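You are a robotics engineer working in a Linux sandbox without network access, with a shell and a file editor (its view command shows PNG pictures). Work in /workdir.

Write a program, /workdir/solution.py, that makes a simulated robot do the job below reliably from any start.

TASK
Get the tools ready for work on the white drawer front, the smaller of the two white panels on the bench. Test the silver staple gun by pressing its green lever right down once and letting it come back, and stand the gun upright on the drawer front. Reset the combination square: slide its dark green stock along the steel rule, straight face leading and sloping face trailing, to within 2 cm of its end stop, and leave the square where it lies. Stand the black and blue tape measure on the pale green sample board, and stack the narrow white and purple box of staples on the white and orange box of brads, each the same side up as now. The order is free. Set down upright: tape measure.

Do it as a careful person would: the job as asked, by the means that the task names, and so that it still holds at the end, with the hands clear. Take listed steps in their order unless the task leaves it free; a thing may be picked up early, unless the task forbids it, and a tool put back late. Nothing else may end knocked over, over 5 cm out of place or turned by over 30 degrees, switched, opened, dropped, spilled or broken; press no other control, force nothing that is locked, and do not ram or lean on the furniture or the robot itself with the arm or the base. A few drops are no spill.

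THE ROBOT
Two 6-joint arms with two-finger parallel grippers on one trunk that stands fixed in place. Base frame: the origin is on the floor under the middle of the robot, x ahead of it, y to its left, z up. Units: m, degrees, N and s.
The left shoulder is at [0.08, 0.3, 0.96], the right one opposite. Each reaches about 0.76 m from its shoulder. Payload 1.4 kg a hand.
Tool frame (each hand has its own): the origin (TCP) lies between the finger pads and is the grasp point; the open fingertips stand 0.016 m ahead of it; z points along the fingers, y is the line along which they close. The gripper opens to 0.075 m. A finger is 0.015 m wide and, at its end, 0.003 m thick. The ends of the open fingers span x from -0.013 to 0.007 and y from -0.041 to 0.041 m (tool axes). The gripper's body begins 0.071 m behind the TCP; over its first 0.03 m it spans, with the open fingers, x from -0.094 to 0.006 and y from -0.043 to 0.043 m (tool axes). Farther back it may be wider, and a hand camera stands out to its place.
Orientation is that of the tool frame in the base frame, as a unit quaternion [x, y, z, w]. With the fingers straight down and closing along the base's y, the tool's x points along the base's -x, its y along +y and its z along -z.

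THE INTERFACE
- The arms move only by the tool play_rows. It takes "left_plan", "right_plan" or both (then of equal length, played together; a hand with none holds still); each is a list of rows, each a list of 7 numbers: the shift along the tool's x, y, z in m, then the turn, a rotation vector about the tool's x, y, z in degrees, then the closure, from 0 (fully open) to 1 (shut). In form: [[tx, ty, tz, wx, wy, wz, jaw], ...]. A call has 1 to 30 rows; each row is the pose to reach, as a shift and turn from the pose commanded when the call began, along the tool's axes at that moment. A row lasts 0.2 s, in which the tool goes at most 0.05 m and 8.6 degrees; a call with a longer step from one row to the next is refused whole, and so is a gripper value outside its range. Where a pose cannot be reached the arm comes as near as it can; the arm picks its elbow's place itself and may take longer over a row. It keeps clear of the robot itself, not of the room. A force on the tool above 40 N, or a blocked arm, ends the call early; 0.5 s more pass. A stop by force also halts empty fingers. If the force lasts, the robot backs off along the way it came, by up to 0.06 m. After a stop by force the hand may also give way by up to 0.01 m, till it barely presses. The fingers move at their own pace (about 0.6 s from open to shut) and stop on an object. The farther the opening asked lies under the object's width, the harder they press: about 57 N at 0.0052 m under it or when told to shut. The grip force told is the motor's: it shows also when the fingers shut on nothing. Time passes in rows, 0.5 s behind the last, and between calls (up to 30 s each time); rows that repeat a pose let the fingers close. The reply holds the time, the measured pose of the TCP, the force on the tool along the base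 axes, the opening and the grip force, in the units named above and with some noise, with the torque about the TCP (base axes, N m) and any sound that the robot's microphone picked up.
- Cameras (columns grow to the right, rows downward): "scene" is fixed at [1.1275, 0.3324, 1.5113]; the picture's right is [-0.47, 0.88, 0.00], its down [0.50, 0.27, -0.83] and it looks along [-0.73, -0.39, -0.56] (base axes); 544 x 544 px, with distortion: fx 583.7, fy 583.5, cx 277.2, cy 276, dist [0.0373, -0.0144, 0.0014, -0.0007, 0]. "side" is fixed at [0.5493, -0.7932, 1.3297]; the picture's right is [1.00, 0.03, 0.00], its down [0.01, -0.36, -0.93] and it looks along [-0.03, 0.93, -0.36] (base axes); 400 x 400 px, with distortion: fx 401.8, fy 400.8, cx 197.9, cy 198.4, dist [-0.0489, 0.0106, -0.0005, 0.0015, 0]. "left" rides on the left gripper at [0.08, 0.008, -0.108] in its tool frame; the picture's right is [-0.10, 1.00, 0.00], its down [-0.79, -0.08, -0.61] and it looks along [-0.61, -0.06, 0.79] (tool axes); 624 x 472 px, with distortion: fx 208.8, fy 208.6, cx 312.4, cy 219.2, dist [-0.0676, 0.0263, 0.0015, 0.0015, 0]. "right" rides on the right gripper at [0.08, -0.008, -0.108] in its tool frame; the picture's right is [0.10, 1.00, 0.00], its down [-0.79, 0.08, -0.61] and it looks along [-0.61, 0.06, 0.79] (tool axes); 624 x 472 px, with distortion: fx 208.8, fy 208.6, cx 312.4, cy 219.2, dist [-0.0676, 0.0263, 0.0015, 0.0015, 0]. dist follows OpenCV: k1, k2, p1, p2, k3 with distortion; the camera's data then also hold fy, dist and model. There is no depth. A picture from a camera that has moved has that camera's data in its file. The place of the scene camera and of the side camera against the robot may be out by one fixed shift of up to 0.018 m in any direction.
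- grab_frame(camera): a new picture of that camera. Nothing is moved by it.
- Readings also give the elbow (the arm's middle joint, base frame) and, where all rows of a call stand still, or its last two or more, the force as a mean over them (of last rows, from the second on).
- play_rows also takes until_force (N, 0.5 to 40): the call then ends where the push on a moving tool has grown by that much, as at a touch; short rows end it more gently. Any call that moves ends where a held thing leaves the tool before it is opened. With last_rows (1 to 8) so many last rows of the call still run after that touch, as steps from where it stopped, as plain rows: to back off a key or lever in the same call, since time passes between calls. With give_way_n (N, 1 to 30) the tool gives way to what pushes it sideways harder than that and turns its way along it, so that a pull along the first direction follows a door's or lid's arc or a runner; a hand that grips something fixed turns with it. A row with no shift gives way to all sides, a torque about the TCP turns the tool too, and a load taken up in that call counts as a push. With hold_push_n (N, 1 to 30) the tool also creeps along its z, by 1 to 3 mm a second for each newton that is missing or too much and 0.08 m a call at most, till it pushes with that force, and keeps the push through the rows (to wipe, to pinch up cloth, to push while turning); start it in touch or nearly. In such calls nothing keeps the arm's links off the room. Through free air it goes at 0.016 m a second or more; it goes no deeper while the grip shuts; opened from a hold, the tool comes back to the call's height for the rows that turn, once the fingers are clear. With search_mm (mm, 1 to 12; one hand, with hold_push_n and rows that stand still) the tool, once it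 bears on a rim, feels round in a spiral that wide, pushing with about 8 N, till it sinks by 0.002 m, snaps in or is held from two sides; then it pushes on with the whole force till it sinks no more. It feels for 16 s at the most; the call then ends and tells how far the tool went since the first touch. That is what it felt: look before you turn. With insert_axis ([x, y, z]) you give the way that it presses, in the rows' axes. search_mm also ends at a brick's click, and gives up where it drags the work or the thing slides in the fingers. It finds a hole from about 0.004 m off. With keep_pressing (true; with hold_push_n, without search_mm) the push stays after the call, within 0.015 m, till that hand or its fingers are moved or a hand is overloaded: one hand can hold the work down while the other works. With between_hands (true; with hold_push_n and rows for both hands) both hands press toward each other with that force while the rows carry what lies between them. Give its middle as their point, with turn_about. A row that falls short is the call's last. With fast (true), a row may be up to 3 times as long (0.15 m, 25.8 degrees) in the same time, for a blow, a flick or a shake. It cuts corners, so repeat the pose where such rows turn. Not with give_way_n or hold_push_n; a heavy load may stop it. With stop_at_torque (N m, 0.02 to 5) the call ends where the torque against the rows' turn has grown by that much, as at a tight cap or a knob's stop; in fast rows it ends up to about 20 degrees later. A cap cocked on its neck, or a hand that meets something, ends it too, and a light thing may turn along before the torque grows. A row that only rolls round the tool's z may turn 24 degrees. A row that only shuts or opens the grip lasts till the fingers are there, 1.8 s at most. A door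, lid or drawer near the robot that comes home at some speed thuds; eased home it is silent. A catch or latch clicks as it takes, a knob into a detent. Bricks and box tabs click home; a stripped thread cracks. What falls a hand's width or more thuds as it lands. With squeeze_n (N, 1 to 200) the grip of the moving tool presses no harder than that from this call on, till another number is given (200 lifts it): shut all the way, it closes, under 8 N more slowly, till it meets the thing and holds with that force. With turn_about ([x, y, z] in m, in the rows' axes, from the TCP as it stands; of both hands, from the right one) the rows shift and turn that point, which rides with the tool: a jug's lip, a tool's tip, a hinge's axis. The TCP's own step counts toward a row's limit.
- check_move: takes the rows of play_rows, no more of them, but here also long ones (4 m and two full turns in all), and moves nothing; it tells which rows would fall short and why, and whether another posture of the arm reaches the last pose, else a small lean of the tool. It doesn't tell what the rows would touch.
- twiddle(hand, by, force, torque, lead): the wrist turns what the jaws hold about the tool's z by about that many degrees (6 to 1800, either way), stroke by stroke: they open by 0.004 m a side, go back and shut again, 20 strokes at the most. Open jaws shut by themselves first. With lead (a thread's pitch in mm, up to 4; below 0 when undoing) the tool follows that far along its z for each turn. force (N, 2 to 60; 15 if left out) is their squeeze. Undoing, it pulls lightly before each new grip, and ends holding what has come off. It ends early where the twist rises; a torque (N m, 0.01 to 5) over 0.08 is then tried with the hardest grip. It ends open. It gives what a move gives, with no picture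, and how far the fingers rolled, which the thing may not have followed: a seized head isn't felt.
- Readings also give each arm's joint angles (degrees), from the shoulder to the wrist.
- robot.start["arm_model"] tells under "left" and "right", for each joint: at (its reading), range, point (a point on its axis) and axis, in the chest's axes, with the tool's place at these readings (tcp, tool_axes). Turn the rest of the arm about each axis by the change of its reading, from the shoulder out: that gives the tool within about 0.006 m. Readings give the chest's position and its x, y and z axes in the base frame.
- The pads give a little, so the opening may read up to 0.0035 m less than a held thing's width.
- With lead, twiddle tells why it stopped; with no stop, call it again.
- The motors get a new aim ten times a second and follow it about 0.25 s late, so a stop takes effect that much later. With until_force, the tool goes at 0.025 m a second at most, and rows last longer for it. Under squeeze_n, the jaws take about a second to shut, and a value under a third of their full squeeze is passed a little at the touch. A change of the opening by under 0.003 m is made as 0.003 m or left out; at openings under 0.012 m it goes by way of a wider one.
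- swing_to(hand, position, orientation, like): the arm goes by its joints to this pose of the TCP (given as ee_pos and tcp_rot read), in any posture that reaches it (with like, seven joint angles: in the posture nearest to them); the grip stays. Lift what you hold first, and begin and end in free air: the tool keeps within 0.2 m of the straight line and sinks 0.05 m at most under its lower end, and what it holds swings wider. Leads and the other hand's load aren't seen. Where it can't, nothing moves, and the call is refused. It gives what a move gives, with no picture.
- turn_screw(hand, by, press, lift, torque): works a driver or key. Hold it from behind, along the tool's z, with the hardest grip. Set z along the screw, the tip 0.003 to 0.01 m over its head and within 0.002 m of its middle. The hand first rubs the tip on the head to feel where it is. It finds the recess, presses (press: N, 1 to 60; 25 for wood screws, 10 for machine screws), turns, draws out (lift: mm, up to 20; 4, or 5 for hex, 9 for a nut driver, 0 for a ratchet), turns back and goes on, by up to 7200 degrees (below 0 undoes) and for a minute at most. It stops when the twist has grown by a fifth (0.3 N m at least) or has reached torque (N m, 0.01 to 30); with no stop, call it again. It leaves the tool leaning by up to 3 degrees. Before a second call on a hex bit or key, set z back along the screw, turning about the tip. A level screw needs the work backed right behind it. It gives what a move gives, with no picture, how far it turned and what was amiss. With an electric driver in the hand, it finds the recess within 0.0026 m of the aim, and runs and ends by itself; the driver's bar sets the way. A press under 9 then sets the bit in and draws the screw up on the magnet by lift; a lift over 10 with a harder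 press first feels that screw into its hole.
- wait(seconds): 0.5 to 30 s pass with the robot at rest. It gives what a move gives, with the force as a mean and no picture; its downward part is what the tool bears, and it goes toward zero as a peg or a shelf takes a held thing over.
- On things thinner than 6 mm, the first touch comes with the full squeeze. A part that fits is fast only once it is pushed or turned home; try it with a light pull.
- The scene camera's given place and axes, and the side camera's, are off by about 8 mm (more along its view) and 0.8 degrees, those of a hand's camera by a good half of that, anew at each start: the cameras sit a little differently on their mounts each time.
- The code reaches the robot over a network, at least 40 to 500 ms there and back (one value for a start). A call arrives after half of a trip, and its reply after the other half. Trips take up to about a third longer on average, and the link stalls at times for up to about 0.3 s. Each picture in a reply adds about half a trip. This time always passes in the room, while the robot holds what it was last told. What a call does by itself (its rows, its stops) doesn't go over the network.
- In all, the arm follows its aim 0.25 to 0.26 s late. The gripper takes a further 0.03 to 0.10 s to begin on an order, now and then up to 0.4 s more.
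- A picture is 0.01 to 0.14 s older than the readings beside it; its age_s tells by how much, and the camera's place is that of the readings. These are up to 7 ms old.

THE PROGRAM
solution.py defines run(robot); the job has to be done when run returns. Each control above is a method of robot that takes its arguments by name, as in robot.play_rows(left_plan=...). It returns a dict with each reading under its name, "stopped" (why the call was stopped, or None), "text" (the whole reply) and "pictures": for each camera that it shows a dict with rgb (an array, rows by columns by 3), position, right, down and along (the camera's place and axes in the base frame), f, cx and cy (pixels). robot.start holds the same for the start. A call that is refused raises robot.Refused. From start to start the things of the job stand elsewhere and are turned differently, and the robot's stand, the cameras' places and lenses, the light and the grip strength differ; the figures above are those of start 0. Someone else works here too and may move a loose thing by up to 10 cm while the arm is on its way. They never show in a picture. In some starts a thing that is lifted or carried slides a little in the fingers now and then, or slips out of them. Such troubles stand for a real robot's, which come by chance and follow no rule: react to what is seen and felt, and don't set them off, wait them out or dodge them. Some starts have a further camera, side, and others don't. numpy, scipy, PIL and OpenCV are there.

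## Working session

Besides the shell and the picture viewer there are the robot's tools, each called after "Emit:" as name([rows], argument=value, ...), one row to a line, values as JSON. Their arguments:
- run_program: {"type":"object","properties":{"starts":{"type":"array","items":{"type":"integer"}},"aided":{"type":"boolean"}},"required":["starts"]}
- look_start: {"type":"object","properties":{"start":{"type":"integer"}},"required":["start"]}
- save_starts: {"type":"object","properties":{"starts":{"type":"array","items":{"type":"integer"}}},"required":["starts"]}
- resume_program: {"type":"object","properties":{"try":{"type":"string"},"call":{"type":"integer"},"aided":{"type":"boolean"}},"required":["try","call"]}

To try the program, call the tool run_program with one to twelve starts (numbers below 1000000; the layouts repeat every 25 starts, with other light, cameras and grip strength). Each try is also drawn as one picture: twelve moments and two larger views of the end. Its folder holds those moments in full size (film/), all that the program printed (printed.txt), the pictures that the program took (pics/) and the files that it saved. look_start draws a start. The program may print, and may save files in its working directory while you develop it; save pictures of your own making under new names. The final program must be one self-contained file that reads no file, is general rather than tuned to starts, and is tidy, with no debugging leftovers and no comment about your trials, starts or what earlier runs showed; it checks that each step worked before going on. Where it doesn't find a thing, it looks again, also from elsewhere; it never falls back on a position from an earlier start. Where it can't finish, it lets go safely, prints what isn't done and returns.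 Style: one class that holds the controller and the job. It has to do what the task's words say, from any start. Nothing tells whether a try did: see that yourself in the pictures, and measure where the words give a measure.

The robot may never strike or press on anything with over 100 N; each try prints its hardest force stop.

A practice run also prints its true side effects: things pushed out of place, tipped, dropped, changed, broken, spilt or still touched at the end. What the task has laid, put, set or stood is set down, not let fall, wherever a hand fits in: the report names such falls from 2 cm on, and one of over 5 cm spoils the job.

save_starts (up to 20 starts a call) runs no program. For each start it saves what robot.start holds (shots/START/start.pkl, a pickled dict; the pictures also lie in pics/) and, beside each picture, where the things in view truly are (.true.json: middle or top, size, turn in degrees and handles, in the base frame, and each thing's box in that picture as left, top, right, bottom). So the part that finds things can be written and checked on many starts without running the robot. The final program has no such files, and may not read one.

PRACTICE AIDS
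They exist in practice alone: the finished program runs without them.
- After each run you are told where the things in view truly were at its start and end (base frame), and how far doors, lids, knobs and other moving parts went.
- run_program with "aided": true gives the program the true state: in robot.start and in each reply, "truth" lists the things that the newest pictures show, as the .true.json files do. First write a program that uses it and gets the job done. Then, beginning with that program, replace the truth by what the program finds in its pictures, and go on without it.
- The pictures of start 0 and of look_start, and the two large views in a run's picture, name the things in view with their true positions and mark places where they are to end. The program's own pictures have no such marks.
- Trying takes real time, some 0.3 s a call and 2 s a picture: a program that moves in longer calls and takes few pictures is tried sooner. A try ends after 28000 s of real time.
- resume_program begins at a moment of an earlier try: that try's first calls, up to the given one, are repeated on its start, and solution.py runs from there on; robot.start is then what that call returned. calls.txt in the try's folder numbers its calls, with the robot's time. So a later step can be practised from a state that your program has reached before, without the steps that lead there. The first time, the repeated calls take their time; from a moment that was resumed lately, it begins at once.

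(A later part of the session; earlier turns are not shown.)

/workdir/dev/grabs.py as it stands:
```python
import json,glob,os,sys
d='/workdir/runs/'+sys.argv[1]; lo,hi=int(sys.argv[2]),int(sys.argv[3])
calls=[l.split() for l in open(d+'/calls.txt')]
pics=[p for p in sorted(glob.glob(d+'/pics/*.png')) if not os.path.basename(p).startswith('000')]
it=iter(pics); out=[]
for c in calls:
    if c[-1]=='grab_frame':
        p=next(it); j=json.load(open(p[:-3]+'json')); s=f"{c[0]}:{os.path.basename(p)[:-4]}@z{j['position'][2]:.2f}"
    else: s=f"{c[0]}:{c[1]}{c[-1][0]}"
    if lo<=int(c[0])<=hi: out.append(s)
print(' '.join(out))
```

View /workdir/runs/052_start181/film.png

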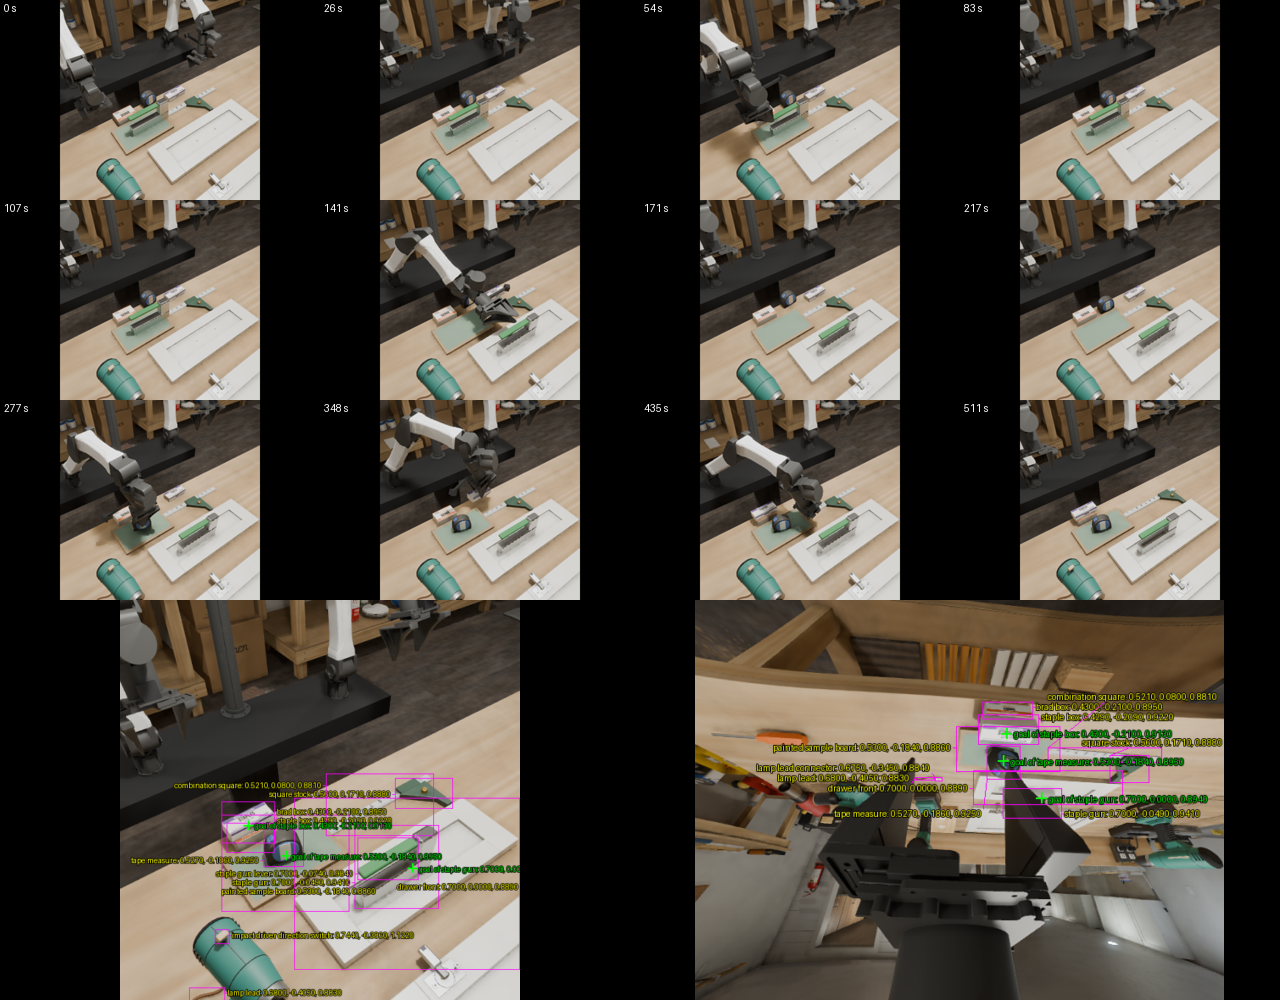

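Emit:
run_program(starts=[185,186,187,188,190,191,192,193,194,195,204,207])

```text
start 185: the program ran to its end; ended at 351 s after 214 calls; force stops 0; side effects: none; picture: runs/053_start185/film.png
truly, at the start (base frame, m): staple gun lever middle [0.53, -0.175, 0.985], turned to -0.0 degrees (shut 0.0, open 18.0); staple gun middle [0.53, -0.15, 0.942], turned -90.0 degrees; drawer front middle [0.7, 0.0, 0.889], turned -90.0 degrees; tape measure middle [0.424, -0.111, 0.913], turned 71.0 degrees; painted sample board middle [0.53, -0.185, 0.886], turned -90.0 degrees; square stock middle [0.559, 0.091, 0.888], slid to 0.08 (shut 0.0, open 0.18); staple box middle [0.438, 0.074, 0.892], turned 86.0 degrees; brad box middle [0.43, -0.21, 0.895], turned -90.0 degrees; combination square middle [0.52, 0.08, 0.881], turned -90.0 degrees; lamp lead connector middle [0.675, -0.345, 0.884], turned -90.0 degrees; lamp lead middle [0.68, -0.405, 0.883]; lamp lead splice middle [0.68, -0.48, 0.883], turned -90.0 degrees
truly, at the end (base frame, m): staple gun lever middle [0.698, -0.076, 0.984], turned to -0.0 degrees (shut 0.0, open 18.0); staple gun middle [0.698, -0.051, 0.941], turned -90.0 degrees; drawer front middle [0.7, 0.0, 0.889], turned -90.0 degrees; tape measure middle [0.528, -0.186, 0.925], turned 45.0 degrees; painted sample board middle [0.53, -0.184, 0.886], turned -90.0 degrees; square stock middle [0.559, 0.168, 0.888], slid to 0.0024 (shut 0.0, open 0.18); staple box middle [0.431, -0.209, 0.922], turned 90.0 degrees; brad box middle [0.43, -0.21, 0.895], turned -90.0 degrees; combination square middle [0.52, 0.08, 0.881], turned -90.0 degrees; lamp lead connector middle [0.675, -0.345, 0.884], turned -90.0 degrees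; impact driver direction switch middle [0.744, -0.386, 1.122], turned to -24.0 degrees (shut -24.0, open 24.0); lamp lead middle [0.68, -0.405, 0.883]
truly, parts that move: staple gun lever turns from 0 (shut) to 18 (open) degrees: -0 at the start, -0 to 18 on the way, -0 at the end; square stock slides from 0 (shut) to 180 (open) mm: 80 at the start, 2.4 to 80 on the way, 2.4 at the end; impact driver direction switch turns from -24 (shut) to 24 (open) degrees: -24 at the start, -24 to -24 on the way, -24 at the end; impact driver trigger slides from 0 (shut) to 8 (open) mm: -0 at the start, -0 to -0 on the way, -0 at the end; impact driver battery left release key turns from 0 (shut) to 8 (open) degrees: -0 at the start, -0 to -0 on the way, -0 at the end; third hinge screw slides from 0 (shut) to 12 (open) mm: 0 at the start, 0 to 0 on the way, 0 at the end; first hinge screw slides from 0 (shut) to 12 (open) mm: 0 at the start, 0 to 0 on the way, 0 at the end; cordless drill battery right release key turns from 0 (shut) to 8 (open) degrees: -0 at the start, -0 to -0 on the way, -0 at the end
The tools are ready.

start 186: the program ran to its end; ended at 405 s after 241 calls; force stops 0; side effects: none; picture: runs/053_start186/film.png
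truly, at the start (base frame, m): staple gun lever middle [0.53, -0.225, 0.985], turned to -0.0 degrees (shut 0.0, open 18.0); staple gun middle [0.53, -0.2, 0.942], turned -90.0 degrees; drawer front middle [0.7, -0.05, 0.889], turned -90.0 degrees; tape measure middle [0.43, -0.14, 0.913], turned -90.0 degrees; painted sample board middle [0.53, -0.235, 0.886], turned -90.0 degrees; square stock middle [0.559, 0.041, 0.888], slid to 0.08 (shut 0.0, open 0.18); staple box middle [0.446, 0.008, 0.892], turned 113.0 degrees; brad box middle [0.43, -0.26, 0.895], turned -90.0 degrees; combination square middle [0.52, 0.03, 0.881], turned -90.0 degrees; lamp lead connector middle [0.675, -0.395, 0.884], turned -90.0 degrees; lamp lead middle [0.68, -0.455, 0.883]; lamp lead splice middle [0.68, -0.53, 0.883], turned -90.0 degrees
truly, at the end (base frame, m): staple gun lever middle [0.699, -0.146, 0.984], turned to -0.0 degrees (shut 0.0, open 18.0); staple gun middle [0.699, -0.121, 0.941], turned -90.0 degrees; drawer front middle [0.7, -0.05, 0.889], turned -90.0 degrees; tape measure middle [0.53, -0.234, 0.925], turned -105.0 degrees; painted sample board middle [0.53, -0.234, 0.886], turned -90.0 degrees; square stock middle [0.56, 0.12, 0.888], slid to 0.0 (shut 0.0, open 0.18); staple box middle [0.431, -0.262, 0.922], turned 89.0 degrees; brad box middle [0.43, -0.26, 0.895], turned -90.0 degrees; combination square middle [0.521, 0.03, 0.881], turned -90.0 degrees; lamp lead connector middle [0.675, -0.395, 0.884], turned -90.0 degrees; impact driver direction switch middle [0.744, -0.436, 1.122], turned to -24.0 degrees (shut -24.0, open 24.0)
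truly, parts that move: staple gun lever turns from 0 (shut) to 18 (open) degrees: -0 at the start, -0 to 18 on the way, -0 at the end; square stock slides from 0 (shut) to 180 (open) mm: 80 at the start, -0 to 80.1 on the way, 0 at the end; impact driver direction switch turns from -24 (shut) to 24 (open) degrees: -24 at the start, -24 to -24 on the way, -24 at the end; impact driver trigger slides from 0 (shut) to 8 (open) mm: -0 at the start, -0 to -0 on the way, -0 at the end; impact driver battery left release key turns from 0 (shut) to 8 (open) degrees: -0 at the start, -0 to -0 on the way, -0 at the end; third hinge screw slides from 0 (shut) to 12 (open) mm: 0 at the start, 0 to 0 on the way, 0 at the end; fourth hinge screw slides from 0 (shut) to 12 (open) mm: 12 at the start, 12 to 12 on the way, 12 at the end; cordless drill battery right release key turns from 0 (shut) to 8 (open) degrees: -0 at the start, -0 to -0 on the way, -0 at the end
Trying to stack the staples on the brads: stopped in row 6 (right hand): the held thing left the tool; the commanded pose is now the measured one.
The tools are ready.

start 187: the program ran to its end; ended at 420 s after 219 calls; force stops 0; side effects: none; picture: runs/053_start187/film.png
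truly, at the start (base frame, m): staple gun lever middle [0.53, -0.125, 0.985], turned to -0.0 degrees (shut 0.0, open 18.0); staple gun middle [0.53, -0.1, 0.942], turned -90.0 degrees; drawer front middle [0.7, 0.05, 0.889], turned -90.0 degrees; tape measure middle [0.43, -0.04, 0.913], turned -90.0 degrees; painted sample board middle [0.53, -0.135, 0.886], turned -90.0 degrees; square stock middle [0.559, 0.141, 0.888], slid to 0.08 (shut 0.0, open 0.18); staple box middle [0.43, 0.165, 0.892], turned -111.0 degrees; brad box middle [0.43, -0.16, 0.895], turned -90.0 degrees; combination square middle [0.52, 0.13, 0.881], turned -90.0 degrees; lamp lead connector middle [0.675, -0.295, 0.884], turned -90.0 degrees; lamp lead middle [0.68, -0.355, 0.883]; cross-head screwdriver middle [0.52, -0.695, 0.895], turned -90.0 degrees; lamp lead middle [0.68, -0.505, 0.883]
truly, at the end (base frame, m): staple gun lever middle [0.699, -0.027, 0.984], turned to -0.0 degrees (shut 0.0, open 18.0); staple gun middle [0.699, -0.002, 0.941], turned -90.0 degrees; drawer front middle [0.7, 0.05, 0.889], turned -90.0 degrees; tape measure middle [0.53, -0.132, 0.925], turned -121.0 degrees; painted sample board middle [0.53, -0.134, 0.886], turned -90.0 degrees; square stock middle [0.559, 0.221, 0.888], slid to 0.0 (shut 0.0, open 0.18); staple box middle [0.429, -0.166, 0.922], turned -90.0 degrees; brad box middle [0.43, -0.16, 0.895], turned -90.0 degrees; combination square middle [0.52, 0.13, 0.881], turned -90.0 degrees; lamp lead connector middle [0.675, -0.295, 0.884], turned -90.0 degrees; impact driver direction switch middle [0.744, -0.336, 1.122], turned to -24.0 degrees (shut -24.0, open 24.0); lamp lead middle [0.68, -0.355, 0.883]; lamp lead splice middle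 [0.68, -0.43, 0.883], turned -90.0 degrees
truly, parts that move: staple gun lever turns from 0 (shut) to 18 (open) degrees: -0 at the start, -0 to 18 on the way, -0 at the end; square stock slides from 0 (shut) to 180 (open) mm: 80 at the start, -0 to 80 on the way, 0 at the end; impact driver direction switch turns from -24 (shut) to 24 (open) degrees: -24 at the start, -24 to -24 on the way, -24 at the end; impact driver trigger slides from 0 (shut) to 8 (open) mm: -0 at the start, -0 to -0 on the way, -0 at the end; impact driver battery left release key turns from 0 (shut) to 8 (open) degrees: -0 at the start, -0 to -0 on the way, -0 at the end; fourth hinge screw slides from 0 (shut) to 12 (open) mm: 12 at the start, 12 to 12 on the way, 12 at the end; first hinge screw slides from 0 (shut) to 12 (open) mm: 0 at the start, 0 to 0 on the way, 0 at the end; cordless drill battery right release key turns from 0 (shut) to 8 (open) degrees: -0 at the start, -0 to -0 on the way, -0 at the end
The tools are ready.

start 188: the program ran to its end; ended at 374 s after 216 calls; force stops 0; side effects: none; picture: runs/053_start188/film.png
truly, at the start (base frame, m): staple gun lever middle [0.53, -0.225, 0.985], turned to -0.0 degrees (shut 0.0, open 18.0); staple gun middle [0.53, -0.2, 0.942], turned -90.0 degrees; drawer front middle [0.714, -0.078, 0.889], turned 90.0 degrees; tape measure middle [0.43, -0.14, 0.913], turned -90.0 degrees; painted sample board middle [0.53, -0.235, 0.886], turned -90.0 degrees; square stock middle [0.559, 0.041, 0.888], slid to 0.08 (shut 0.0, open 0.18); staple box middle [0.451, 0.011, 0.892], turned -174.0 degrees; brad box middle [0.43, -0.26, 0.895], turned -90.0 degrees; combination square middle [0.52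, 0.03, 0.881], turned -90.0 degrees; lamp lead connector middle [0.675, -0.395, 0.884], turned -90.0 degrees; lamp lead middle [0.68, -0.455, 0.883]; lamp lead splice middle [0.68, -0.53, 0.883], turned -90.0 degrees
truly, at the end (base frame, m): staple gun lever middle [0.713, -0.153, 0.984], turned to -0.0 degrees (shut 0.0, open 18.0); staple gun middle [0.713, -0.128, 0.941], turned -90.0 degrees; drawer front middle [0.714, -0.078, 0.889], turned 90.0 degrees; tape measure middle [0.53, -0.237, 0.925], turned -105.0 degrees; painted sample board middle [0.53, -0.234, 0.886], turned -90.0 degrees; square stock middle [0.559, 0.112, 0.888], slid to 0.0083 (shut 0.0, open 0.18); staple box middle [0.435, -0.267, 0.922], turned 91.0 degrees; brad box middle [0.43, -0.26, 0.895], turned -90.0 degrees; combination square middle [0.52, 0.03, 0.881], turned -90.0 degrees; lamp lead connector middle [0.675, -0.395, 0.884], turned -90.0 degrees; impact driver direction switch middle [0.744, -0.436, 1.122], turned to -24.0 degrees (shut -24.0, open 24.0)
truly, parts that move: staple gun lever turns from 0 (shut) to 18 (open) degrees: -0 at the start, -0 to 18 on the way, -0 at the end; square stock slides from 0 (shut) to 180 (open) mm: 80 at the start, 8.3 to 80 on the way, 8.3 at the end; impact driver direction switch turns from -24 (shut) to 24 (open) degrees: -24 at the start, -24 to -24 on the way, -24 at the end; impact driver trigger slides from 0 (shut) to 8 (open) mm: -0 at the start, -0 to -0 on the way, -0 at the end; impact driver battery left release key turns from 0 (shut) to 8 (open) degrees: -0 at the start, -0 to -0 on the way, -0 at the end; fourth hinge screw slides from 0 (shut) to 12 (open) mm: 12 at the start, 12 to 12 on the way, 12 at the end;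 third hinge screw slides from 0 (shut) to 12 (open) mm: 0 at the start, 0 to 0 on the way, 0 at the end; cordless drill battery right release key turns from 0 (shut) to 8 (open) degrees: -0 at the start, -0 to -0 on the way, -0 at the end
The tools are ready.

start 190: the program ran to its end; ended at 404 s after 221 calls; force stops 0; side effects: none; picture: runs/053_start190/film.png
truly, at the start (base frame, m): staple gun lever middle [0.53, -0.225, 0.985], turned to -0.0 degrees (shut 0.0, open 18.0); staple gun middle [0.53, -0.2, 0.942], turned -90.0 degrees; drawer front middle [0.695, -0.13, 0.889], turned 89.0 degrees; tape measure middle [0.43, -0.14, 0.913], turned -90.0 degrees; painted sample board middle [0.53, -0.235, 0.886], turned -90.0 degrees; square stock middle [0.559, 0.041, 0.888], slid to 0.08 (shut 0.0, open 0.18); staple box middle [0.446, 0.056, 0.892], turned 169.0 degrees; brad box middle [0.43, -0.26, 0.895], turned -90.0 degrees; combination square middle [0.52, 0.03, 0.881], turned -90.0 degrees; lamp lead connector middle [0.675, -0.395, 0.884], turned -90.0 degrees; lamp lead middle [0.68, -0.455, 0.883]; lamp lead splice middle [0.68, -0.53, 0.883], turned -90.0 degrees
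truly, at the end (base frame, m): staple gun lever middle [0.692, -0.204, 0.984], turned to -0.0 degrees (shut 0.0, open 18.0); staple gun middle [0.692, -0.179, 0.941], turned -90.0 degrees; drawer front middle [0.695, -0.13, 0.889], turned 89.0 degrees; tape measure middle [0.528, -0.237, 0.925], turned -105.0 degrees; painted sample board middle [0.53, -0.234, 0.886], turned -90.0 degrees; square stock middle [0.559, 0.115, 0.888], slid to 0.006 (shut 0.0, open 0.18); staple box middle [0.43, -0.264, 0.922], turned 90.0 degrees; brad box middle [0.43, -0.26, 0.895], turned -90.0 degrees; combination square middle [0.52, 0.03, 0.881], turned -90.0 degrees; lamp lead connector middle [0.675, -0.395, 0.884], turned -90.0 degrees; impact driver direction switch middle [0.744, -0.436, 1.122], turned to -24.0 degrees (shut -24.0, open 24.0)
truly, parts that move: staple gun lever turns from 0 (shut) to 18 (open) degrees: -0 at the start, -0 to 18 on the way, -0 at the end; square stock slides from 0 (shut) to 180 (open) mm: 80 at the start, 6 to 80 on the way, 6 at the end; impact driver direction switch turns from -24 (shut) to 24 (open) degrees: -24 at the start, -24 to -24 on the way, -24 at the end; impact driver trigger slides from 0 (shut) to 8 (open) mm: -0 at the start, -0 to -0 on the way, -0 at the end; impact driver battery left release key turns from 0 (shut) to 8 (open) degrees: -0 at the start, -0 to -0 on the way, -0 at the end; third hinge screw slides from 0 (shut) to 12 (open) mm: 0 at the start, 0 to 0 on the way, 0 at the end; impact driver chuck turns from 0 (shut) to 360 (open) degrees: 0 at the start, 0 to 0 on the way, 0 at the end; cordless drill battery right release key turns from 0 (shut) to 8 (open) degrees: -0 at the start, -0 to -0 on the way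, -0 at the end
The tools are ready.

start 191: the program ran to its end; ended at 374 s after 220 calls; force stops 0; side effects: none; picture: runs/053_start191/film.png
truly, at the start (base frame, m): staple gun lever middle [0.53, -0.175, 0.985], turned to -0.0 degrees (shut 0.0, open 18.0); staple gun middle [0.53, -0.15, 0.942], turned -90.0 degrees; drawer front middle [0.7, 0.0, 0.889], turned -90.0 degrees; tape measure middle [0.43, -0.09, 0.913], turned -90.0 degrees; painted sample board middle [0.53, -0.185, 0.886], turned -90.0 degrees; square stock middle [0.559, 0.091, 0.888], slid to 0.08 (shut 0.0, open 0.18); staple box middle [0.477, 0.063, 0.892], turned 101.0 degrees; brad box middle [0.43, -0.21, 0.895], turned -90.0 degrees; combination square middle [0.52, 0.08, 0.881], turned -90.0 degrees; lamp lead connector middle [0.675, -0.345, 0.884], turned -90.0 degrees; lamp lead middle [0.68, -0.405, 0.883]; lamp lead splice middle [0.68, -0.48, 0.883], turned -90.0 degrees
truly, at the end (base frame, m): staple gun lever middle [0.693, -0.094, 0.984], turned to -0.0 degrees (shut 0.0, open 18.0); staple gun middle [0.695, -0.069, 0.941], turned -94.0 degrees; drawer front middle [0.7, 0.0, 0.889], turned -90.0 degrees; tape measure middle [0.531, -0.184, 0.925], turned -105.0 degrees; painted sample board middle [0.53, -0.184, 0.886], turned -90.0 degrees; square stock middle [0.559, 0.171, 0.888], slid to 0.0 (shut 0.0, open 0.18); staple box middle [0.431, -0.21, 0.922], turned 90.0 degrees; brad box middle [0.43, -0.21, 0.895], turned -90.0 degrees; combination square middle [0.52, 0.08, 0.881], turned -90.0 degrees; lamp lead connector middle [0.675, -0.345, 0.884], turned -90.0 degrees; impact driver direction switch middle [0.744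, -0.386, 1.122], turned to -24.0 degrees (shut -24.0, open 24.0); lamp lead middle [0.68, -0.405, 0.883]
truly, parts that move: staple gun lever turns from 0 (shut) to 18 (open) degrees: -0 at the start, -0 to 18 on the way, -0 at the end; square stock slides from 0 (shut) to 180 (open) mm: 80 at the start, -0 to 80 on the way, 0 at the end; impact driver direction switch turns from -24 (shut) to 24 (open) degrees: -24 at the start, -24 to -24 on the way, -24 at the end; impact driver trigger slides from 0 (shut) to 8 (open) mm: -0 at the start, -0 to -0 on the way, -0 at the end; impact driver battery left release key turns from 0 (shut) to 8 (open) degrees: -0 at the start, -0 to -0 on the way, -0 at the end; third hinge screw slides from 0 (shut) to 12 (open) mm: 0 at the start, 0 to 0 on the way, 0 at the end; impact driver chuck turns from 0 (shut) to 360 (open) degrees: 0 at the start, 0 to 0 on the way, 0 at the end; first hinge screw slides from 0 (shut) to 12 (open) mm: 0 at the start, 0 to 0 on the way, 0 at the end
The tools are ready.

start 192: the program ran to its end; ended at 389 s after 222 calls; force stops 0; side effects: none; picture: runs/053_start192/film.png
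truly, at the start (base frame, m): staple gun lever middle [0.53, -0.175, 0.985], turned to -0.0 degrees (shut 0.0, open 18.0); staple gun middle [0.53, -0.15, 0.942], turned -90.0 degrees; drawer front middle [0.7, 0.0, 0.889], turned -90.0 degrees; tape measure middle [0.417, -0.041, 0.913], turned -91.0 degrees; painted sample board middle [0.53, -0.185, 0.886], turned -90.0 degrees; square stock middle [0.559, 0.091, 0.888], slid to 0.08 (shut 0.0, open 0.18); staple box middle [0.471, 0.139, 0.892], turned -94.0 degrees; brad box middle [0.43, -0.21, 0.895], turned -90.0 degrees; combination square middle [0.52, 0.08, 0.881], turned -90.0 degrees; lamp lead connector middle [0.675, -0.345, 0.884], turned -90.0 degrees; lamp lead middle [0.68, -0.405, 0.883]; lamp lead splice middle [0.68, -0.48, 0.883], turned -90.0 degrees
truly, at the end (base frame, m): staple gun lever middle [0.697, -0.073, 0.984], turned to -0.0 degrees (shut 0.0, open 18.0); staple gun middle [0.698, -0.048, 0.941], turned -91.0 degrees; drawer front middle [0.7, 0.0, 0.889], turned -90.0 degrees; tape measure middle [0.528, -0.188, 0.925], turned -120.0 degrees; painted sample board middle [0.53, -0.184, 0.886], turned -90.0 degrees; square stock middle [0.56, 0.17, 0.888], slid to 0.0 (shut 0.0, open 0.18); staple box middle [0.43, -0.212, 0.922], turned -90.0 degrees; brad box middle [0.43, -0.21, 0.895], turned -90.0 degrees; combination square middle [0.52, 0.08, 0.881], turned -90.0 degrees; lamp lead connector middle [0.675, -0.345, 0.884], turned -90.0 degrees; impact driver direction switch middle [0.744, -0.386, 1.122], turned to -24.0 degrees (shut -24.0, open 24.0); lamp lead middle [0.68, -0.405, 0.883]
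truly, parts that move: staple gun lever turns from 0 (shut) to 18 (open) degrees: -0 at the start, -0 to 18 on the way, -0 at the end; square stock slides from 0 (shut) to 180 (open) mm: 80 at the start, -0 to 80 on the way, 0 at the end; impact driver direction switch turns from -24 (shut) to 24 (open) degrees: -24 at the start, -24 to -24 on the way, -24 at the end; impact driver trigger slides from 0 (shut) to 8 (open) mm: -0 at the start, -0 to -0 on the way, -0 at the end; impact driver battery left release key turns from 0 (shut) to 8 (open) degrees: -0 at the start, -0 to -0 on the way, -0 at the end; fourth hinge screw slides from 0 (shut) to 12 (open) mm: 12 at the start, 12 to 12 on the way, 12 at the end; third hinge screw slides from 0 (shut) to 12 (open) mm: 0 at the start, 0 to 0 on the way, 0 at the end; second hinge screw slides from 0 (shut) to 12 (open) mm: 0 at the start, 0 to 0 on the way, 0 at the end
The tools are ready.

start 193: the program ran to its end; ended at 426 s after 222 calls; force stops 0; side effects: none; picture: runs/053_start193/film.png
truly, at the start (base frame, m): staple gun lever middle [0.53, -0.175, 0.985], turned to -0.0 degrees (shut 0.0, open 18.0); staple gun middle [0.53, -0.15, 0.942], turned -90.0 degrees; drawer front middle [0.7, 0.0, 0.889], turned -90.0 degrees; tape measure middle [0.421, 0.045, 0.913], turned 81.0 degrees; painted sample board middle [0.53, -0.185, 0.886], turned -90.0 degrees; square stock middle [0.559, 0.091, 0.888], slid to 0.08 (shut 0.0, open 0.18); staple box middle [0.476, 0.076, 0.892], turned -91.0 degrees; brad box middle [0.43, -0.21, 0.895], turned -90.0 degrees; combination square middle [0.52, 0.08, 0.881], turned -90.0 degrees; lamp lead connector middle [0.675, -0.345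, 0.884], turned -90.0 degrees; lamp lead middle [0.68, -0.405, 0.883]; lamp lead splice middle [0.68, -0.48, 0.883], turned -90.0 degrees
truly, at the end (base frame, m): staple gun lever middle [0.7, -0.075, 0.984], turned to -0.0 degrees (shut 0.0, open 18.0); staple gun middle [0.7, -0.05, 0.941], turned -90.0 degrees; drawer front middle [0.7, 0.0, 0.889], turned -90.0 degrees; tape measure middle [0.528, -0.187, 0.925], turned 74.0 degrees; painted sample board middle [0.53, -0.184, 0.886], turned -90.0 degrees; square stock middle [0.561, 0.171, 0.888], slid to 0.0 (shut 0.0, open 0.18); staple box middle [0.429, -0.213, 0.922], turned -90.0 degrees; brad box middle [0.43, -0.21, 0.895], turned -90.0 degrees; combination square middle [0.521, 0.08, 0.881], turned -90.0 degrees; lamp lead connector middle [0.675, -0.345, 0.884], turned -90.0 degrees; impact driver direction switch middle [0.744, -0.386, 1.122], turned to -24.0 degrees (shut -24.0, open 24.0); lamp lead middle [0.68, -0.405, 0.883]
truly, parts that move: staple gun lever turns from 0 (shut) to 18 (open) degrees: -0 at the start, -0 to 18 on the way, -0 at the end; square stock slides from 0 (shut) to 180 (open) mm: 80 at the start, -0 to 80 on the way, 0 at the end; impact driver direction switch turns from -24 (shut) to 24 (open) degrees: -24 at the start, -24 to -24 on the way, -24 at the end; impact driver trigger slides from 0 (shut) to 8 (open) mm: -0 at the start, -0 to -0 on the way, -0 at the end; impact driver battery left release key turns from 0 (shut) to 8 (open) degrees: -0 at the start, -0 to -0 on the way, -0 at the end; third hinge screw slides from 0 (shut) to 12 (open) mm: 0 at the start, 0 to 0 on the way, 0 at the end; fourth hinge screw slides from 0 (shut) to 12 (open) mm: 12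 at the start, 12 to 12 on the way, 12 at the end; first hinge screw slides from 0 (shut) to 12 (open) mm: 0 at the start, 0 to 0 on the way, 0 at the end
The tools are ready.

start 194: the program ran to its end; ended at 359 s after 220 calls; force stops 0; side effects: none; picture: runs/053_start194/film.png
truly, at the start (base frame, m): staple gun lever middle [0.58, -0.225, 0.985], turned to -0.0 degrees (shut 0.0, open 18.0); staple gun middle [0.58, -0.2, 0.942], turned -90.0 degrees; drawer front middle [0.75, -0.05, 0.889], turned -90.0 degrees; tape measure middle [0.478, -0.085, 0.913], turned -9.0 degrees; painted sample board middle [0.58, -0.235, 0.886], turned -90.0 degrees; square stock middle [0.609, 0.041, 0.888], slid to 0.08 (shut 0.0, open 0.18); staple box middle [0.504, 0.028, 0.892], turned 79.0 degrees; brad box middle [0.48, -0.26, 0.895], turned -90.0 degrees; combination square middle [0.57, 0.03, 0.881], turned -90.0 degrees; lamp lead connector middle [0.725, -0.395, 0.884], turned -90.0 degrees; lamp lead middle [0.73, -0.455, 0.883]; lamp lead splice middle [0.73, -0.53, 0.883], turned -90.0 degrees
truly, at the end (base frame, m): staple gun lever middle [0.753, -0.123, 0.984], turned to -0.0 degrees (shut 0.0, open 18.0); staple gun middle [0.753, -0.098, 0.941], turned -89.0 degrees; drawer front middle [0.75, -0.05, 0.889], turned -90.0 degrees; tape measure middle [0.578, -0.234, 0.925], turned 0.0 degrees; painted sample board middle [0.58, -0.234, 0.886], turned -90.0 degrees; square stock middle [0.61, 0.12, 0.888], slid to 0.0 (shut 0.0, open 0.18); staple box middle [0.479, -0.258, 0.922], turned 90.0 degrees; brad box middle [0.48, -0.26, 0.895], turned -90.0 degrees; combination square middle [0.57, 0.03, 0.881],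 turned -90.0 degrees
truly, parts that move: staple gun lever turns from 0 (shut) to 18 (open) degrees: -0 at the start, -0 to 18 on the way, -0 at the end; square stock slides from 0 (shut) to 180 (open) mm: 80 at the start, -0 to 80 on the way, 0 at the end; impact driver trigger slides from 0 (shut) to 8 (open) mm: -0 at the start, -0 to -0 on the way, -0 at the end; impact driver battery left release key turns from 0 (shut) to 8 (open) degrees: -0 at the start, -0 to -0 on the way, -0 at the end; impact driver chuck turns from 0 (shut) to 360 (open) degrees: 0 at the start, 0 to 0 on the way, 0 at the end; impact driver direction switch turns from -24 (shut) to 24 (open) degrees: -24 at the start, -24 to -24 on the way, -24 at the end; fourth hinge screw slides from 0 (shut) to 12 (open) mm: 12 at the start, 12 to 12 on the way, 12 at the end; third hinge screw slides from 0 (shut) to 12 (open) mm: 0 at the start, 0 to 0 on the way, 0 at the end
The tools are ready.

start 195: the program ran to its end; ended at 342 s after 216 calls; force stops 0; side effects: none; picture: runs/053_start195/film.png
truly, at the start (base frame, m): staple gun lever middle [0.58, -0.175, 0.985], turned to -0.0 degrees (shut 0.0, open 18.0); staple gun middle [0.58, -0.15, 0.942], turned -90.0 degrees; drawer front middle [0.75, 0.0, 0.889], turned -90.0 degrees; tape measure middle [0.486, -0.027, 0.913], turned -168.0 degrees; painted sample board middle [0.58, -0.185, 0.886], turned -90.0 degrees; square stock middle [0.609, 0.091, 0.888], slid to 0.08 (shut 0.0, open 0.18); staple box middle [0.489, 0.05, 0.892], turned 22.0 degrees; brad box middle [0.48, -0.21, 0.895], turned -90.0 degrees; combination square middle [0.57, 0.08, 0.881], turned -90.0 degrees; lamp lead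 connector middle [0.725, -0.345, 0.884], turned -90.0 degrees; lamp lead middle [0.73, -0.405, 0.883]; lamp lead splice middle [0.73, -0.48, 0.883], turned -90.0 degrees; lamp lead middle [0.73, -0.555, 0.883]; cross-head screwdriver middle [0.57, -0.745, 0.895], turned -90.0 degrees; impact driver battery middle [0.83, -0.38, 0.905], turned 10.0 degrees
truly, at the end (base frame, m): staple gun lever middle [0.75, -0.074, 0.984], turned to -0.0 degrees (shut 0.0, open 18.0); staple gun middle [0.75, -0.049, 0.941], turned -90.0 degrees; drawer front middle [0.75, 0.0, 0.889], turned -90.0 degrees; tape measure middle [0.582, -0.185, 0.925], turned -166.0 degrees; painted sample board middle [0.58, -0.184, 0.886], turned -90.0 degrees; square stock middle [0.609, 0.171, 0.888], slid to 0.0 (shut 0.0, open 0.18); staple box middle [0.48, -0.21, 0.922], turned 90.0 degrees; brad box middle [0.48, -0.21, 0.895], turned -90.0 degrees; combination square middle [0.57, 0.08, 0.881], turned -90.0 degrees
truly, parts that move: staple gun lever turns from 0 (shut) to 18 (open) degrees: -0 at the start, -0 to 17.4 on the way, -0 at the end; square stock slides from 0 (shut) to 180 (open) mm: 80 at the start, -0 to 80 on the way, 0 at the end; impact driver direction switch turns from -24 (shut) to 24 (open) degrees: -24 at the start, -24 to -24 on the way, -24 at the end; impact driver trigger slides from 0 (shut) to 8 (open) mm: -0 at the start, -0 to -0 on the way, -0 at the end; impact driver battery left release key turns from 0 (shut) to 8 (open) degrees: -0 at the start, -0 to -0 on the way, -0 at the end; third hinge screw slides from 0 (shut) to 12 (open) mm: 0 at the start, 0 to 0 on the way, 0 at the end; second hinge screw slides from 0 (shut) to 12 (open) mm: 0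 at the start, 0 to 0 on the way, 0 at the end; hinge adjusting screw slides from 0 (shut) to 4 (open) mm: 0 at the start, 0 to 0 on the way, 0 at the end
The tools are ready.

start 204: the program ran to its end; ended at 378 s after 235 calls; force stops 0; side effects: none; picture: runs/053_start204/film.png
truly, at the start (base frame, m): staple gun lever middle [0.58, -0.225, 0.985], turned to -0.0 degrees (shut 0.0, open 18.0); staple gun middle [0.58, -0.2, 0.942], turned -90.0 degrees; drawer front middle [0.75, -0.05, 0.889], turned -90.0 degrees; tape measure middle [0.48, -0.14, 0.913], turned -90.0 degrees; painted sample board middle [0.58, -0.235, 0.886], turned -90.0 degrees; square stock middle [0.609, 0.041, 0.888], slid to 0.08 (shut 0.0, open 0.18); staple box middle [0.506, 0.1, 0.892], turned -52.0 degrees; brad box middle [0.48, -0.26, 0.895], turned -90.0 degrees; combination square middle [0.57, 0.03, 0.881], turned -90.0 degrees; lamp lead connector middle [0.725, -0.395, 0.884], turned -90.0 degrees; lamp lead middle [0.73, -0.455, 0.883]; lamp lead splice middle [0.73, -0.53, 0.883], turned -90.0 degrees
truly, at the end (base frame, m): staple gun lever middle [0.75, -0.144, 0.984], turned to -0.0 degrees (shut 0.0, open 18.0); staple gun middle [0.75, -0.119, 0.941], turned -90.0 degrees; drawer front middle [0.75, -0.05, 0.889], turned -90.0 degrees; tape measure middle [0.579, -0.234, 0.925], turned -136.0 degrees; painted sample board middle [0.58, -0.234, 0.886], turned -90.0 degrees; square stock middle [0.612, 0.119, 0.888], slid to 0.0018 (shut 0.0, open 0.18); staple box middle [0.477, -0.262, 0.922], turned -105.0 degrees; brad box middle [0.48, -0.26, 0.895], turned -90.0 degrees; combination square middle [0.572, 0.03,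 0.881], turned -91.0 degrees
truly, parts that move: staple gun lever turns from 0 (shut) to 18 (open) degrees: -0 at the start, -0 to 17.4 on the way, -0 at the end; square stock slides from 0 (shut) to 180 (open) mm: 80 at the start, 1.8 to 80.1 on the way, 1.8 at the end; impact driver direction switch turns from -24 (shut) to 24 (open) degrees: -24 at the start, -24 to -24 on the way, -24 at the end; impact driver trigger slides from 0 (shut) to 8 (open) mm: -0 at the start, -0 to -0 on the way, -0 at the end; impact driver battery left release key turns from 0 (shut) to 8 (open) degrees: -0 at the start, -0 to -0 on the way, -0 at the end; third hinge screw slides from 0 (shut) to 12 (open) mm: 0 at the start, 0 to 0 on the way, 0 at the end; impact driver chuck turns from 0 (shut) to 360 (open) degrees: 0 at the start, 0 to 0 on the way, 0 at the end; hinge adjusting screw slides from 0 (shut) to 4 (open) mm: 0 at the start, 0 to 0 on the way, 0 at the end
The tools are ready.

start 207: the program ran to its end; ended at 417 s after 233 calls; force stops 0; side effects: none; picture: runs/053_start207/film.png
truly, at the start (base frame, m): staple gun lever middle [0.58, -0.175, 0.985], turned to -0.0 degrees (shut 0.0, open 18.0); staple gun middle [0.58, -0.15, 0.942], turned -90.0 degrees; drawer front middle [0.748, -0.012, 0.889], turned 91.0 degrees; tape measure middle [0.466, -0.075, 0.913], turned 85.0 degrees; painted sample board middle [0.58, -0.185, 0.886], turned -90.0 degrees; square stock middle [0.609, 0.091, 0.888], slid to 0.08 (shut 0.0, open 0.18); staple box middle [0.512, 0.029, 0.892], turned 105.0 degrees; brad box middle [0.48, -0.21, 0.895], turned -90.0 degrees; combination square middle [0.57, 0.08, 0.881], turned -90.0 degrees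; lamp lead connector middle [0.725, -0.345, 0.884], turned -90.0 degrees; lamp lead middle [0.73, -0.405, 0.883]; lamp lead splice middle [0.73, -0.48, 0.883], turned -90.0 degrees; lamp lead middle [0.73, -0.555, 0.883]; cross-head screwdriver middle [0.57, -0.745, 0.895], turned -90.0 degrees; impact driver battery middle [0.83, -0.38, 0.905], turned 10.0 degrees
truly, at the end (base frame, m): staple gun lever middle [0.754, -0.087, 0.984], turned to -0.0 degrees (shut 0.0, open 18.0); staple gun middle [0.755, -0.062, 0.941], turned -91.0 degrees; drawer front middle [0.748, -0.012, 0.889], turned 91.0 degrees; tape measure middle [0.576, -0.187, 0.925], turned 44.0 degrees; painted sample board middle [0.58, -0.184, 0.886], turned -90.0 degrees; square stock middle [0.608, 0.163, 0.888], slid to 0.0078 (shut 0.0, open 0.18); staple box middle [0.48, -0.21, 0.922], turned 89.0 degrees; brad box middle [0.48, -0.21, 0.895], turned -90.0 degrees; combination square middle [0.569, 0.08, 0.881], turned -89.0 degrees
truly, parts that move: staple gun lever turns from 0 (shut) to 18 (open) degrees: -0 at the start, -0 to 18 on the way, -0 at the end; square stock slides from 0 (shut) to 180 (open) mm: 80 at the start, 7.8 to 80.1 on the way, 7.8 at the end; impact driver direction switch turns from -24 (shut) to 24 (open) degrees: -24 at the start, -24 to -24 on the way, -24 at the end; impact driver trigger slides from 0 (shut) to 8 (open) mm: -0 at the start, -0 to -0 on the way, -0 at the end; impact driver battery left release key turns from 0 (shut) to 8 (open) degrees: -0 at the start, -0 to -0 on the way, -0 at the end; fourth hinge screw slides from 0 (shut) to 12 (open) mm: 12 at the start, 12 to 12 on the way, 12 at the end; third hinge screw slides from 0 (shut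) to 12 (open) mm: 0 at the start, 0 to 0 on the way, 0 at the end; cordless drill battery right release key turns from 0 (shut) to 8 (open) degrees: -0 at the start, -0 to -0 on the way, -0 at the end
Trying to stack the staples on the brads: the staples isn't where it was.
The tools are ready.
```

```bash
cd /workdir; cat dev/only_gun.py; for s in 195 204 194 207; do python3 dev/grabs.py 053_start$s 16 44; echo; done; for s in 171 180; do python3 dev/grabs.py 052_start$s 16 44; echo; done; for r in 040_start139 040_start29 040_start32; do grep -h "press\|TEXT" runs/$r/notes.txt | sed 's/err \[[^]]*\]//' | cut -c1-170; echo; done
```

```text
_send = Dev.send
def send(self, hand, aims):
    _send(self, hand, aims)
    if self.stage == "test_gun" and -20 <= self.push[hand][2] < 0: self.state("press", hand)
Dev.send = send
_left = Dev.work_left
Dev.work_left = lambda self: [] if self.stage == "test_gun" or any("test_gun" in n for n in self.notes) else _left(self)
_look = Dev.look_around
Dev.look_around = lambda self: None if self.stage == "test_gun" else _look(self)
16:21.9p 17:020_left@z1.16 18:24.8p 19:35.1p 20:025_right@z1.14 21:37.3p 22:027_right@z1.12 23:39.1p 24:42.4p 25:45.5p 26:032_right@z1.10 27:46.9p 28:50.0p 29:51.6p 30:53.5p 31:55.3p 32:56.9p 33:58.2p 34:59.6p 35:60.8p 36:61.9p 37:63.1p 38:64.2p 39:68.2p 40:70.6p 41:73.8p 42:78.1p 43:80.1p 44:056_right@z1.20

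16:22.8p 17:020_left@z1.16 18:25.8p 19:36.8p 20:025_right@z1.14 21:38.6p 22:027_right@z1.12 23:40.6p 24:43.9p 25:031_right@z1.09 26:45.9p 27:47.9p 28:49.5p 29:51.1p 30:52.5p 31:54.0p 32:55.2p 33:56.4p 34:57.6p 35:58.8p 36:60.3p 37:64.3p 38:65.9p 39:68.5p 40:72.9p 41:75.0p 42:053_right@z1.20 43:76.9p 44:055_right@z1.14

16:22.4p 17:020_left@z1.16 18:25.4p 19:36.0p 20:025_right@z1.14 21:37.8p 22:027_right@z1.12 23:39.8p 24:42.9p 25:031_right@z1.10 26:45.0p 27:47.0p 28:48.5p 29:50.2p 30:51.6p 31:53.0p 32:54.2p 33:55.4p 34:56.6p 35:58.0p 36:61.8p 37:63.6p 38:66.4p 39:70.8p 40:72.8p 41:051_right@z1.20 42:74.8p 43:053_right@z1.14 44:76.5p

16:24.9p 17:021_left@z1.16 18:28.2p 19:40.7p 20:025_right@z1.13 21:42.8p 22:027_right@z1.11 23:45.2p 24:029_right@z1.09 25:47.3p 26:49.4p 27:51.4p 28:53.1p 29:54.6p 30:56.2p 31:57.5p 32:58.9p 33:60.2p 34:61.5p 35:63.1p 36:64.4p 37:68.8p 38:70.5p 39:73.2p 40:77.7p 41:79.9p 42:053_right@z1.20 43:82.2p 44:055_right@z1.14

16:23.6p 17:021_left@z1.16 18:26.8p 19:38.3p 20:025_right@z1.14 21:40.8p 22:027_right@z1.12 23:42.8p 24:46.1p 25:031_right@z1.10 26:47.9p 27:49.8p 28:51.9p 29:53.8p 30:55.5p 31:57.0p 32:58.5p 33:59.7p 34:61.0p 35:62.3p 36:63.6p 37:64.9p 38:68.8p 39:70.5p 40:73.2p 41:77.9p 42:80.0p 43:054_right@z1.20 44:82.2p

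16:26.9p 17:021_left@z1.16 18:30.5p 19:42.7p 20:026_right@z1.15 21:45.6p 22:028_right@z1.13 23:48.1p 24:51.6p 25:55.0p 26:034_right@z1.10 27:57.7p 28:60.0p 29:62.1p 30:64.0p 31:65.6p 32:67.3p 33:68.8p 34:70.2p 35:71.7p 36:73.1p 37:74.6p 38:76.1p 39:80.4p 40:82.2p 41:85.1p 42:89.9p 43:92.2p 44:057_right@z1.20

  51.0   press r z 106.5 F [ 0.5  0.4 -8. ]  defl [ 0.  -1.7 -2.  -0.4 -0.1  0. ] Fz 9.1 w 0.022 [0.529, -0.15, 0.942] -90.0 t1 2.7
  52.6   press r z 98.9 F [  0.7   1.  -12. ]  defl [-0.5 -3.  -2.5 -1.3  0.8 -0.2] Fz 11.5 w 0.0224 [0.529, -0.15, 0.942] -90.0 t1 6.1
  54.2   press r z 91.8 F [  1.   2. -16.]  defl [-0.8 -4.5 -2.9 -2.1  1.9 -0.1] Fz 14.0 w 0.0224 [0.529, -0.15, 0.942] -90.0 t1 9.1
  55.6   press r z 87.8 F [  1.2   3.  -19. ]  defl [-1.1 -5.1 -4.5 -1.7  2.5 -0.1] Fz 16.9 w 0.0224 [0.529, -0.149, 0.942] -90.0 t1 10.7
  57.0   press r z 83.9 F [  1.3   3.8 -21.5]  defl [-1.4 -6.3 -4.  -2.8  3.8  0.1] Fz 18.2 w 0.022 [0.529, -0.149, 0.942] -90.0 t1 12.5
  58.2   press r z 80.6 F [  1.4   4.3 -23. ]  defl [-1.5 -6.7 -4.1 -3.   4.3  0.1] Fz 21.8 w 0.0224 [0.529, -0.149, 0.942] -90.0 t1 13.2
  59.5   press r z 78.8 F [  1.5   4.8 -24. ]  defl [-1.7 -7.2 -4.1 -3.4  4.8  0.2] Fz 21.0 w 0.0224 [0.529, -0.148, 0.942] -90.0 t1 14.3
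  60.8   press r z 76.4 F [  1.5   5.2 -25. ]  defl [-1.8 -7.4 -4.4 -3.3  5.2  0.3] Fz 23.3 w 0.022 [0.529, -0.148, 0.942] -90.0 t1 15.0
  62.0   press r z 74.5 F [  1.6   5.8 -26. ]  defl [-1.9 -7.7 -4.8 -3.2  5.3  0.5] Fz 23.8 w 0.0224 [0.529, -0.148, 0.942] -90.0 t1 15.8
  63.2   press r z 72.9 F [  1.6   6.3 -27. ]  defl [-2.  -8.1 -4.9 -3.4  5.8  0.5] Fz 25.4 w 0.0224 [0.529, -0.147, 0.942] -90.0 t1 16.6
  64.4 TEXT ['heard: thud']
  64.4   press r z 69.0 F [  1.7   6.8 -28. ]  defl [-2.1 -8.2 -5.1 -3.5  6.1  0.7] Fz 26.6 w 0.0224 [0.529, -0.147, 0.942] -90.0 t1 17.2
  65.7   press r z 65.1 F [  1.8   7.7 -29. ]  defl [-2.3 -8.6 -5.6 -3.3  6.2  0.8] Fz 27.2 w 0.0224 [0.529, -0.146, 0.942] -91.0 t1 18.0

  52.5   press r z 102.2 F [ 0.9  0.4 -8. ]  defl [-0.1 -2.3 -2.  -1.9  0.1 -0.2] Fz 5.1 w 0.0227 [0.579, -0.2, 0.942] -90.0 t1 3.5
  54.2   press r z 93.3 F [  1.4   1.2 -12. ]  defl [-0.6 -4.  -2.2 -3.4  0.7 -0.4] Fz 11.1 w 0.0227 [0.579, -0.2, 0.942] -90.0 t1 7.3
  55.9   press r z 85.1 F [  1.8   2.4 -16. ]  defl [-1.  -5.3 -3.2 -4.2  2.  -0.5] Fz 15.7 w 0.0227 [0.579, -0.2, 0.942] -90.0 t1 10.7
  57.4   press r z 80.4 F [  2.1   3.5 -19. ]  defl [-1.4 -6.3 -4.4 -4.3  2.9 -0.5] Fz 18.4 w 0.0231 [0.579, -0.199, 0.942] -90.0 t1 12.6
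  58.9   press r z 76.1 F [  2.4   4.4 -21.5]  defl [-1.7 -7.3 -4.6 -4.9  3.7 -0.2] Fz 20.7 w 0.0231 [0.58, -0.199, 0.942] -90.0 t1 13.7
  60.2   press r z 72.2 F [  2.6   5.  -23. ]  defl [-2.  -7.9 -4.4 -5.6  4.6  0.2] Fz 22.0 w 0.0231 [0.58, -0.199, 0.942] -90.0 t0 15.0
  61.5   press r z 69.5 F [  2.7   5.6 -24. ]  defl [-2.1 -8.2 -5.  -5.6  5.   0.1] Fz 21.5 w 0.0231 [0.58, -0.198, 0.942] -91.0 t0 16.2
  62.8 TEXT ['heard: thud']
  62.8   press r z 66.9 F [  2.8   6.2 -25. ]  defl [-2.3 -8.8 -5.1 -5.9  5.5  0.4] Fz 24.7 w 0.0231 [0.58, -0.198, 0.942] -91.0 t0 17.3
  64.0   press r z 60.8 F [  2.9   6.9 -26. ]  defl [-2.5 -8.5 -6.  -5.6  5.7  0.3] Fz 23.8 w 0.0231 [0.581, -0.198, 0.942] -91.0 t0 18.0

  47.6   press r z 103.1 F [ 0.9  0.4 -8. ]  defl [-0.1 -2.4 -1.7 -1.8 -0.3 -0.2] Fz 3.9 w 0.023 [0.579, -0.15, 0.942] -90.0 t1 3.1
  49.3   press r z 93.6 F [  1.3   1.1 -12. ]  defl [-0.5 -3.6 -2.6 -2.9  0.4 -0.2] Fz 13.5 w 0.023 [0.579, -0.15, 0.942] -90.0 t1 7.1
  51.0   press r z 85.6 F [  1.7   2.4 -16. ]  defl [-1.1 -5.  -3.6 -4.   2.2 -0.3] Fz 16.7 w 0.023 [0.58, -0.15, 0.942] -90.0 t0 10.3
  52.6   press r z 80.7 F [  2.    3.5 -19. ]  defl [-1.3 -6.3 -4.1 -4.9  2.6 -0.2] Fz 19.0 w 0.023 [0.58, -0.149, 0.942] -90.0 t0 12.2
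  54.0   press r z 77.0 F [  2.3   4.5 -21.5]  defl [-1.7 -7.3 -4.5 -5.6  3.5 -0. ] Fz 18.9 w 0.023 [0.58, -0.149, 0.942] -90.0 t0 13.6
  55.3   press r z 73.0 F [  2.5   5.  -23. ]  defl [-1.9 -7.6 -4.7 -5.9  4.3  0.1] Fz 20.9 w 0.023 [0.58, -0.149, 0.942] -90.0 t0 14.6
  56.5   press r z 70.3 F [  2.6   5.6 -24. ]  defl [-2.  -8.3 -4.4 -6.5  4.6  0.2] Fz 23.4 w 0.0231 [0.58, -0.148, 0.942] -90.0 t0 15.6
  57.8   press r z 67.9 F [  2.7   6.2 -25. ]  defl [-2.2 -8.5 -5.  -6.5  4.8  0.2] Fz 23.2 w 0.0231 [0.581, -0.148, 0.942] -90.0 t0 16.4
  59.1   press r z 64.9 F [  2.8   6.8 -26. ]  defl [-2.3 -8.8 -5.2 -6.7  4.9  0.5] Fz 24.6 w 0.0231 [0.581, -0.148, 0.942] -90.0 t0 17.0
  60.4 TEXT ['heard: thud']
  60.4   press r z 59.7 F [  2.9   7.6 -27. ]  defl [-2.5 -9.2 -5.1 -7.3  5.3  0.6] Fz 23.7 w 0.0231 [0.581, -0.147, 0.942] -90.0 t0 18.0
  61.6   press r z 59.1 F [  3.    8.4 -28. ]  defl [-2.7 -9.8 -5.3 -7.6  5.3  0.7] Fz 26.7 w 0.0231 [0.581, -0.147, 0.942] -90.0 t0 18.0
```

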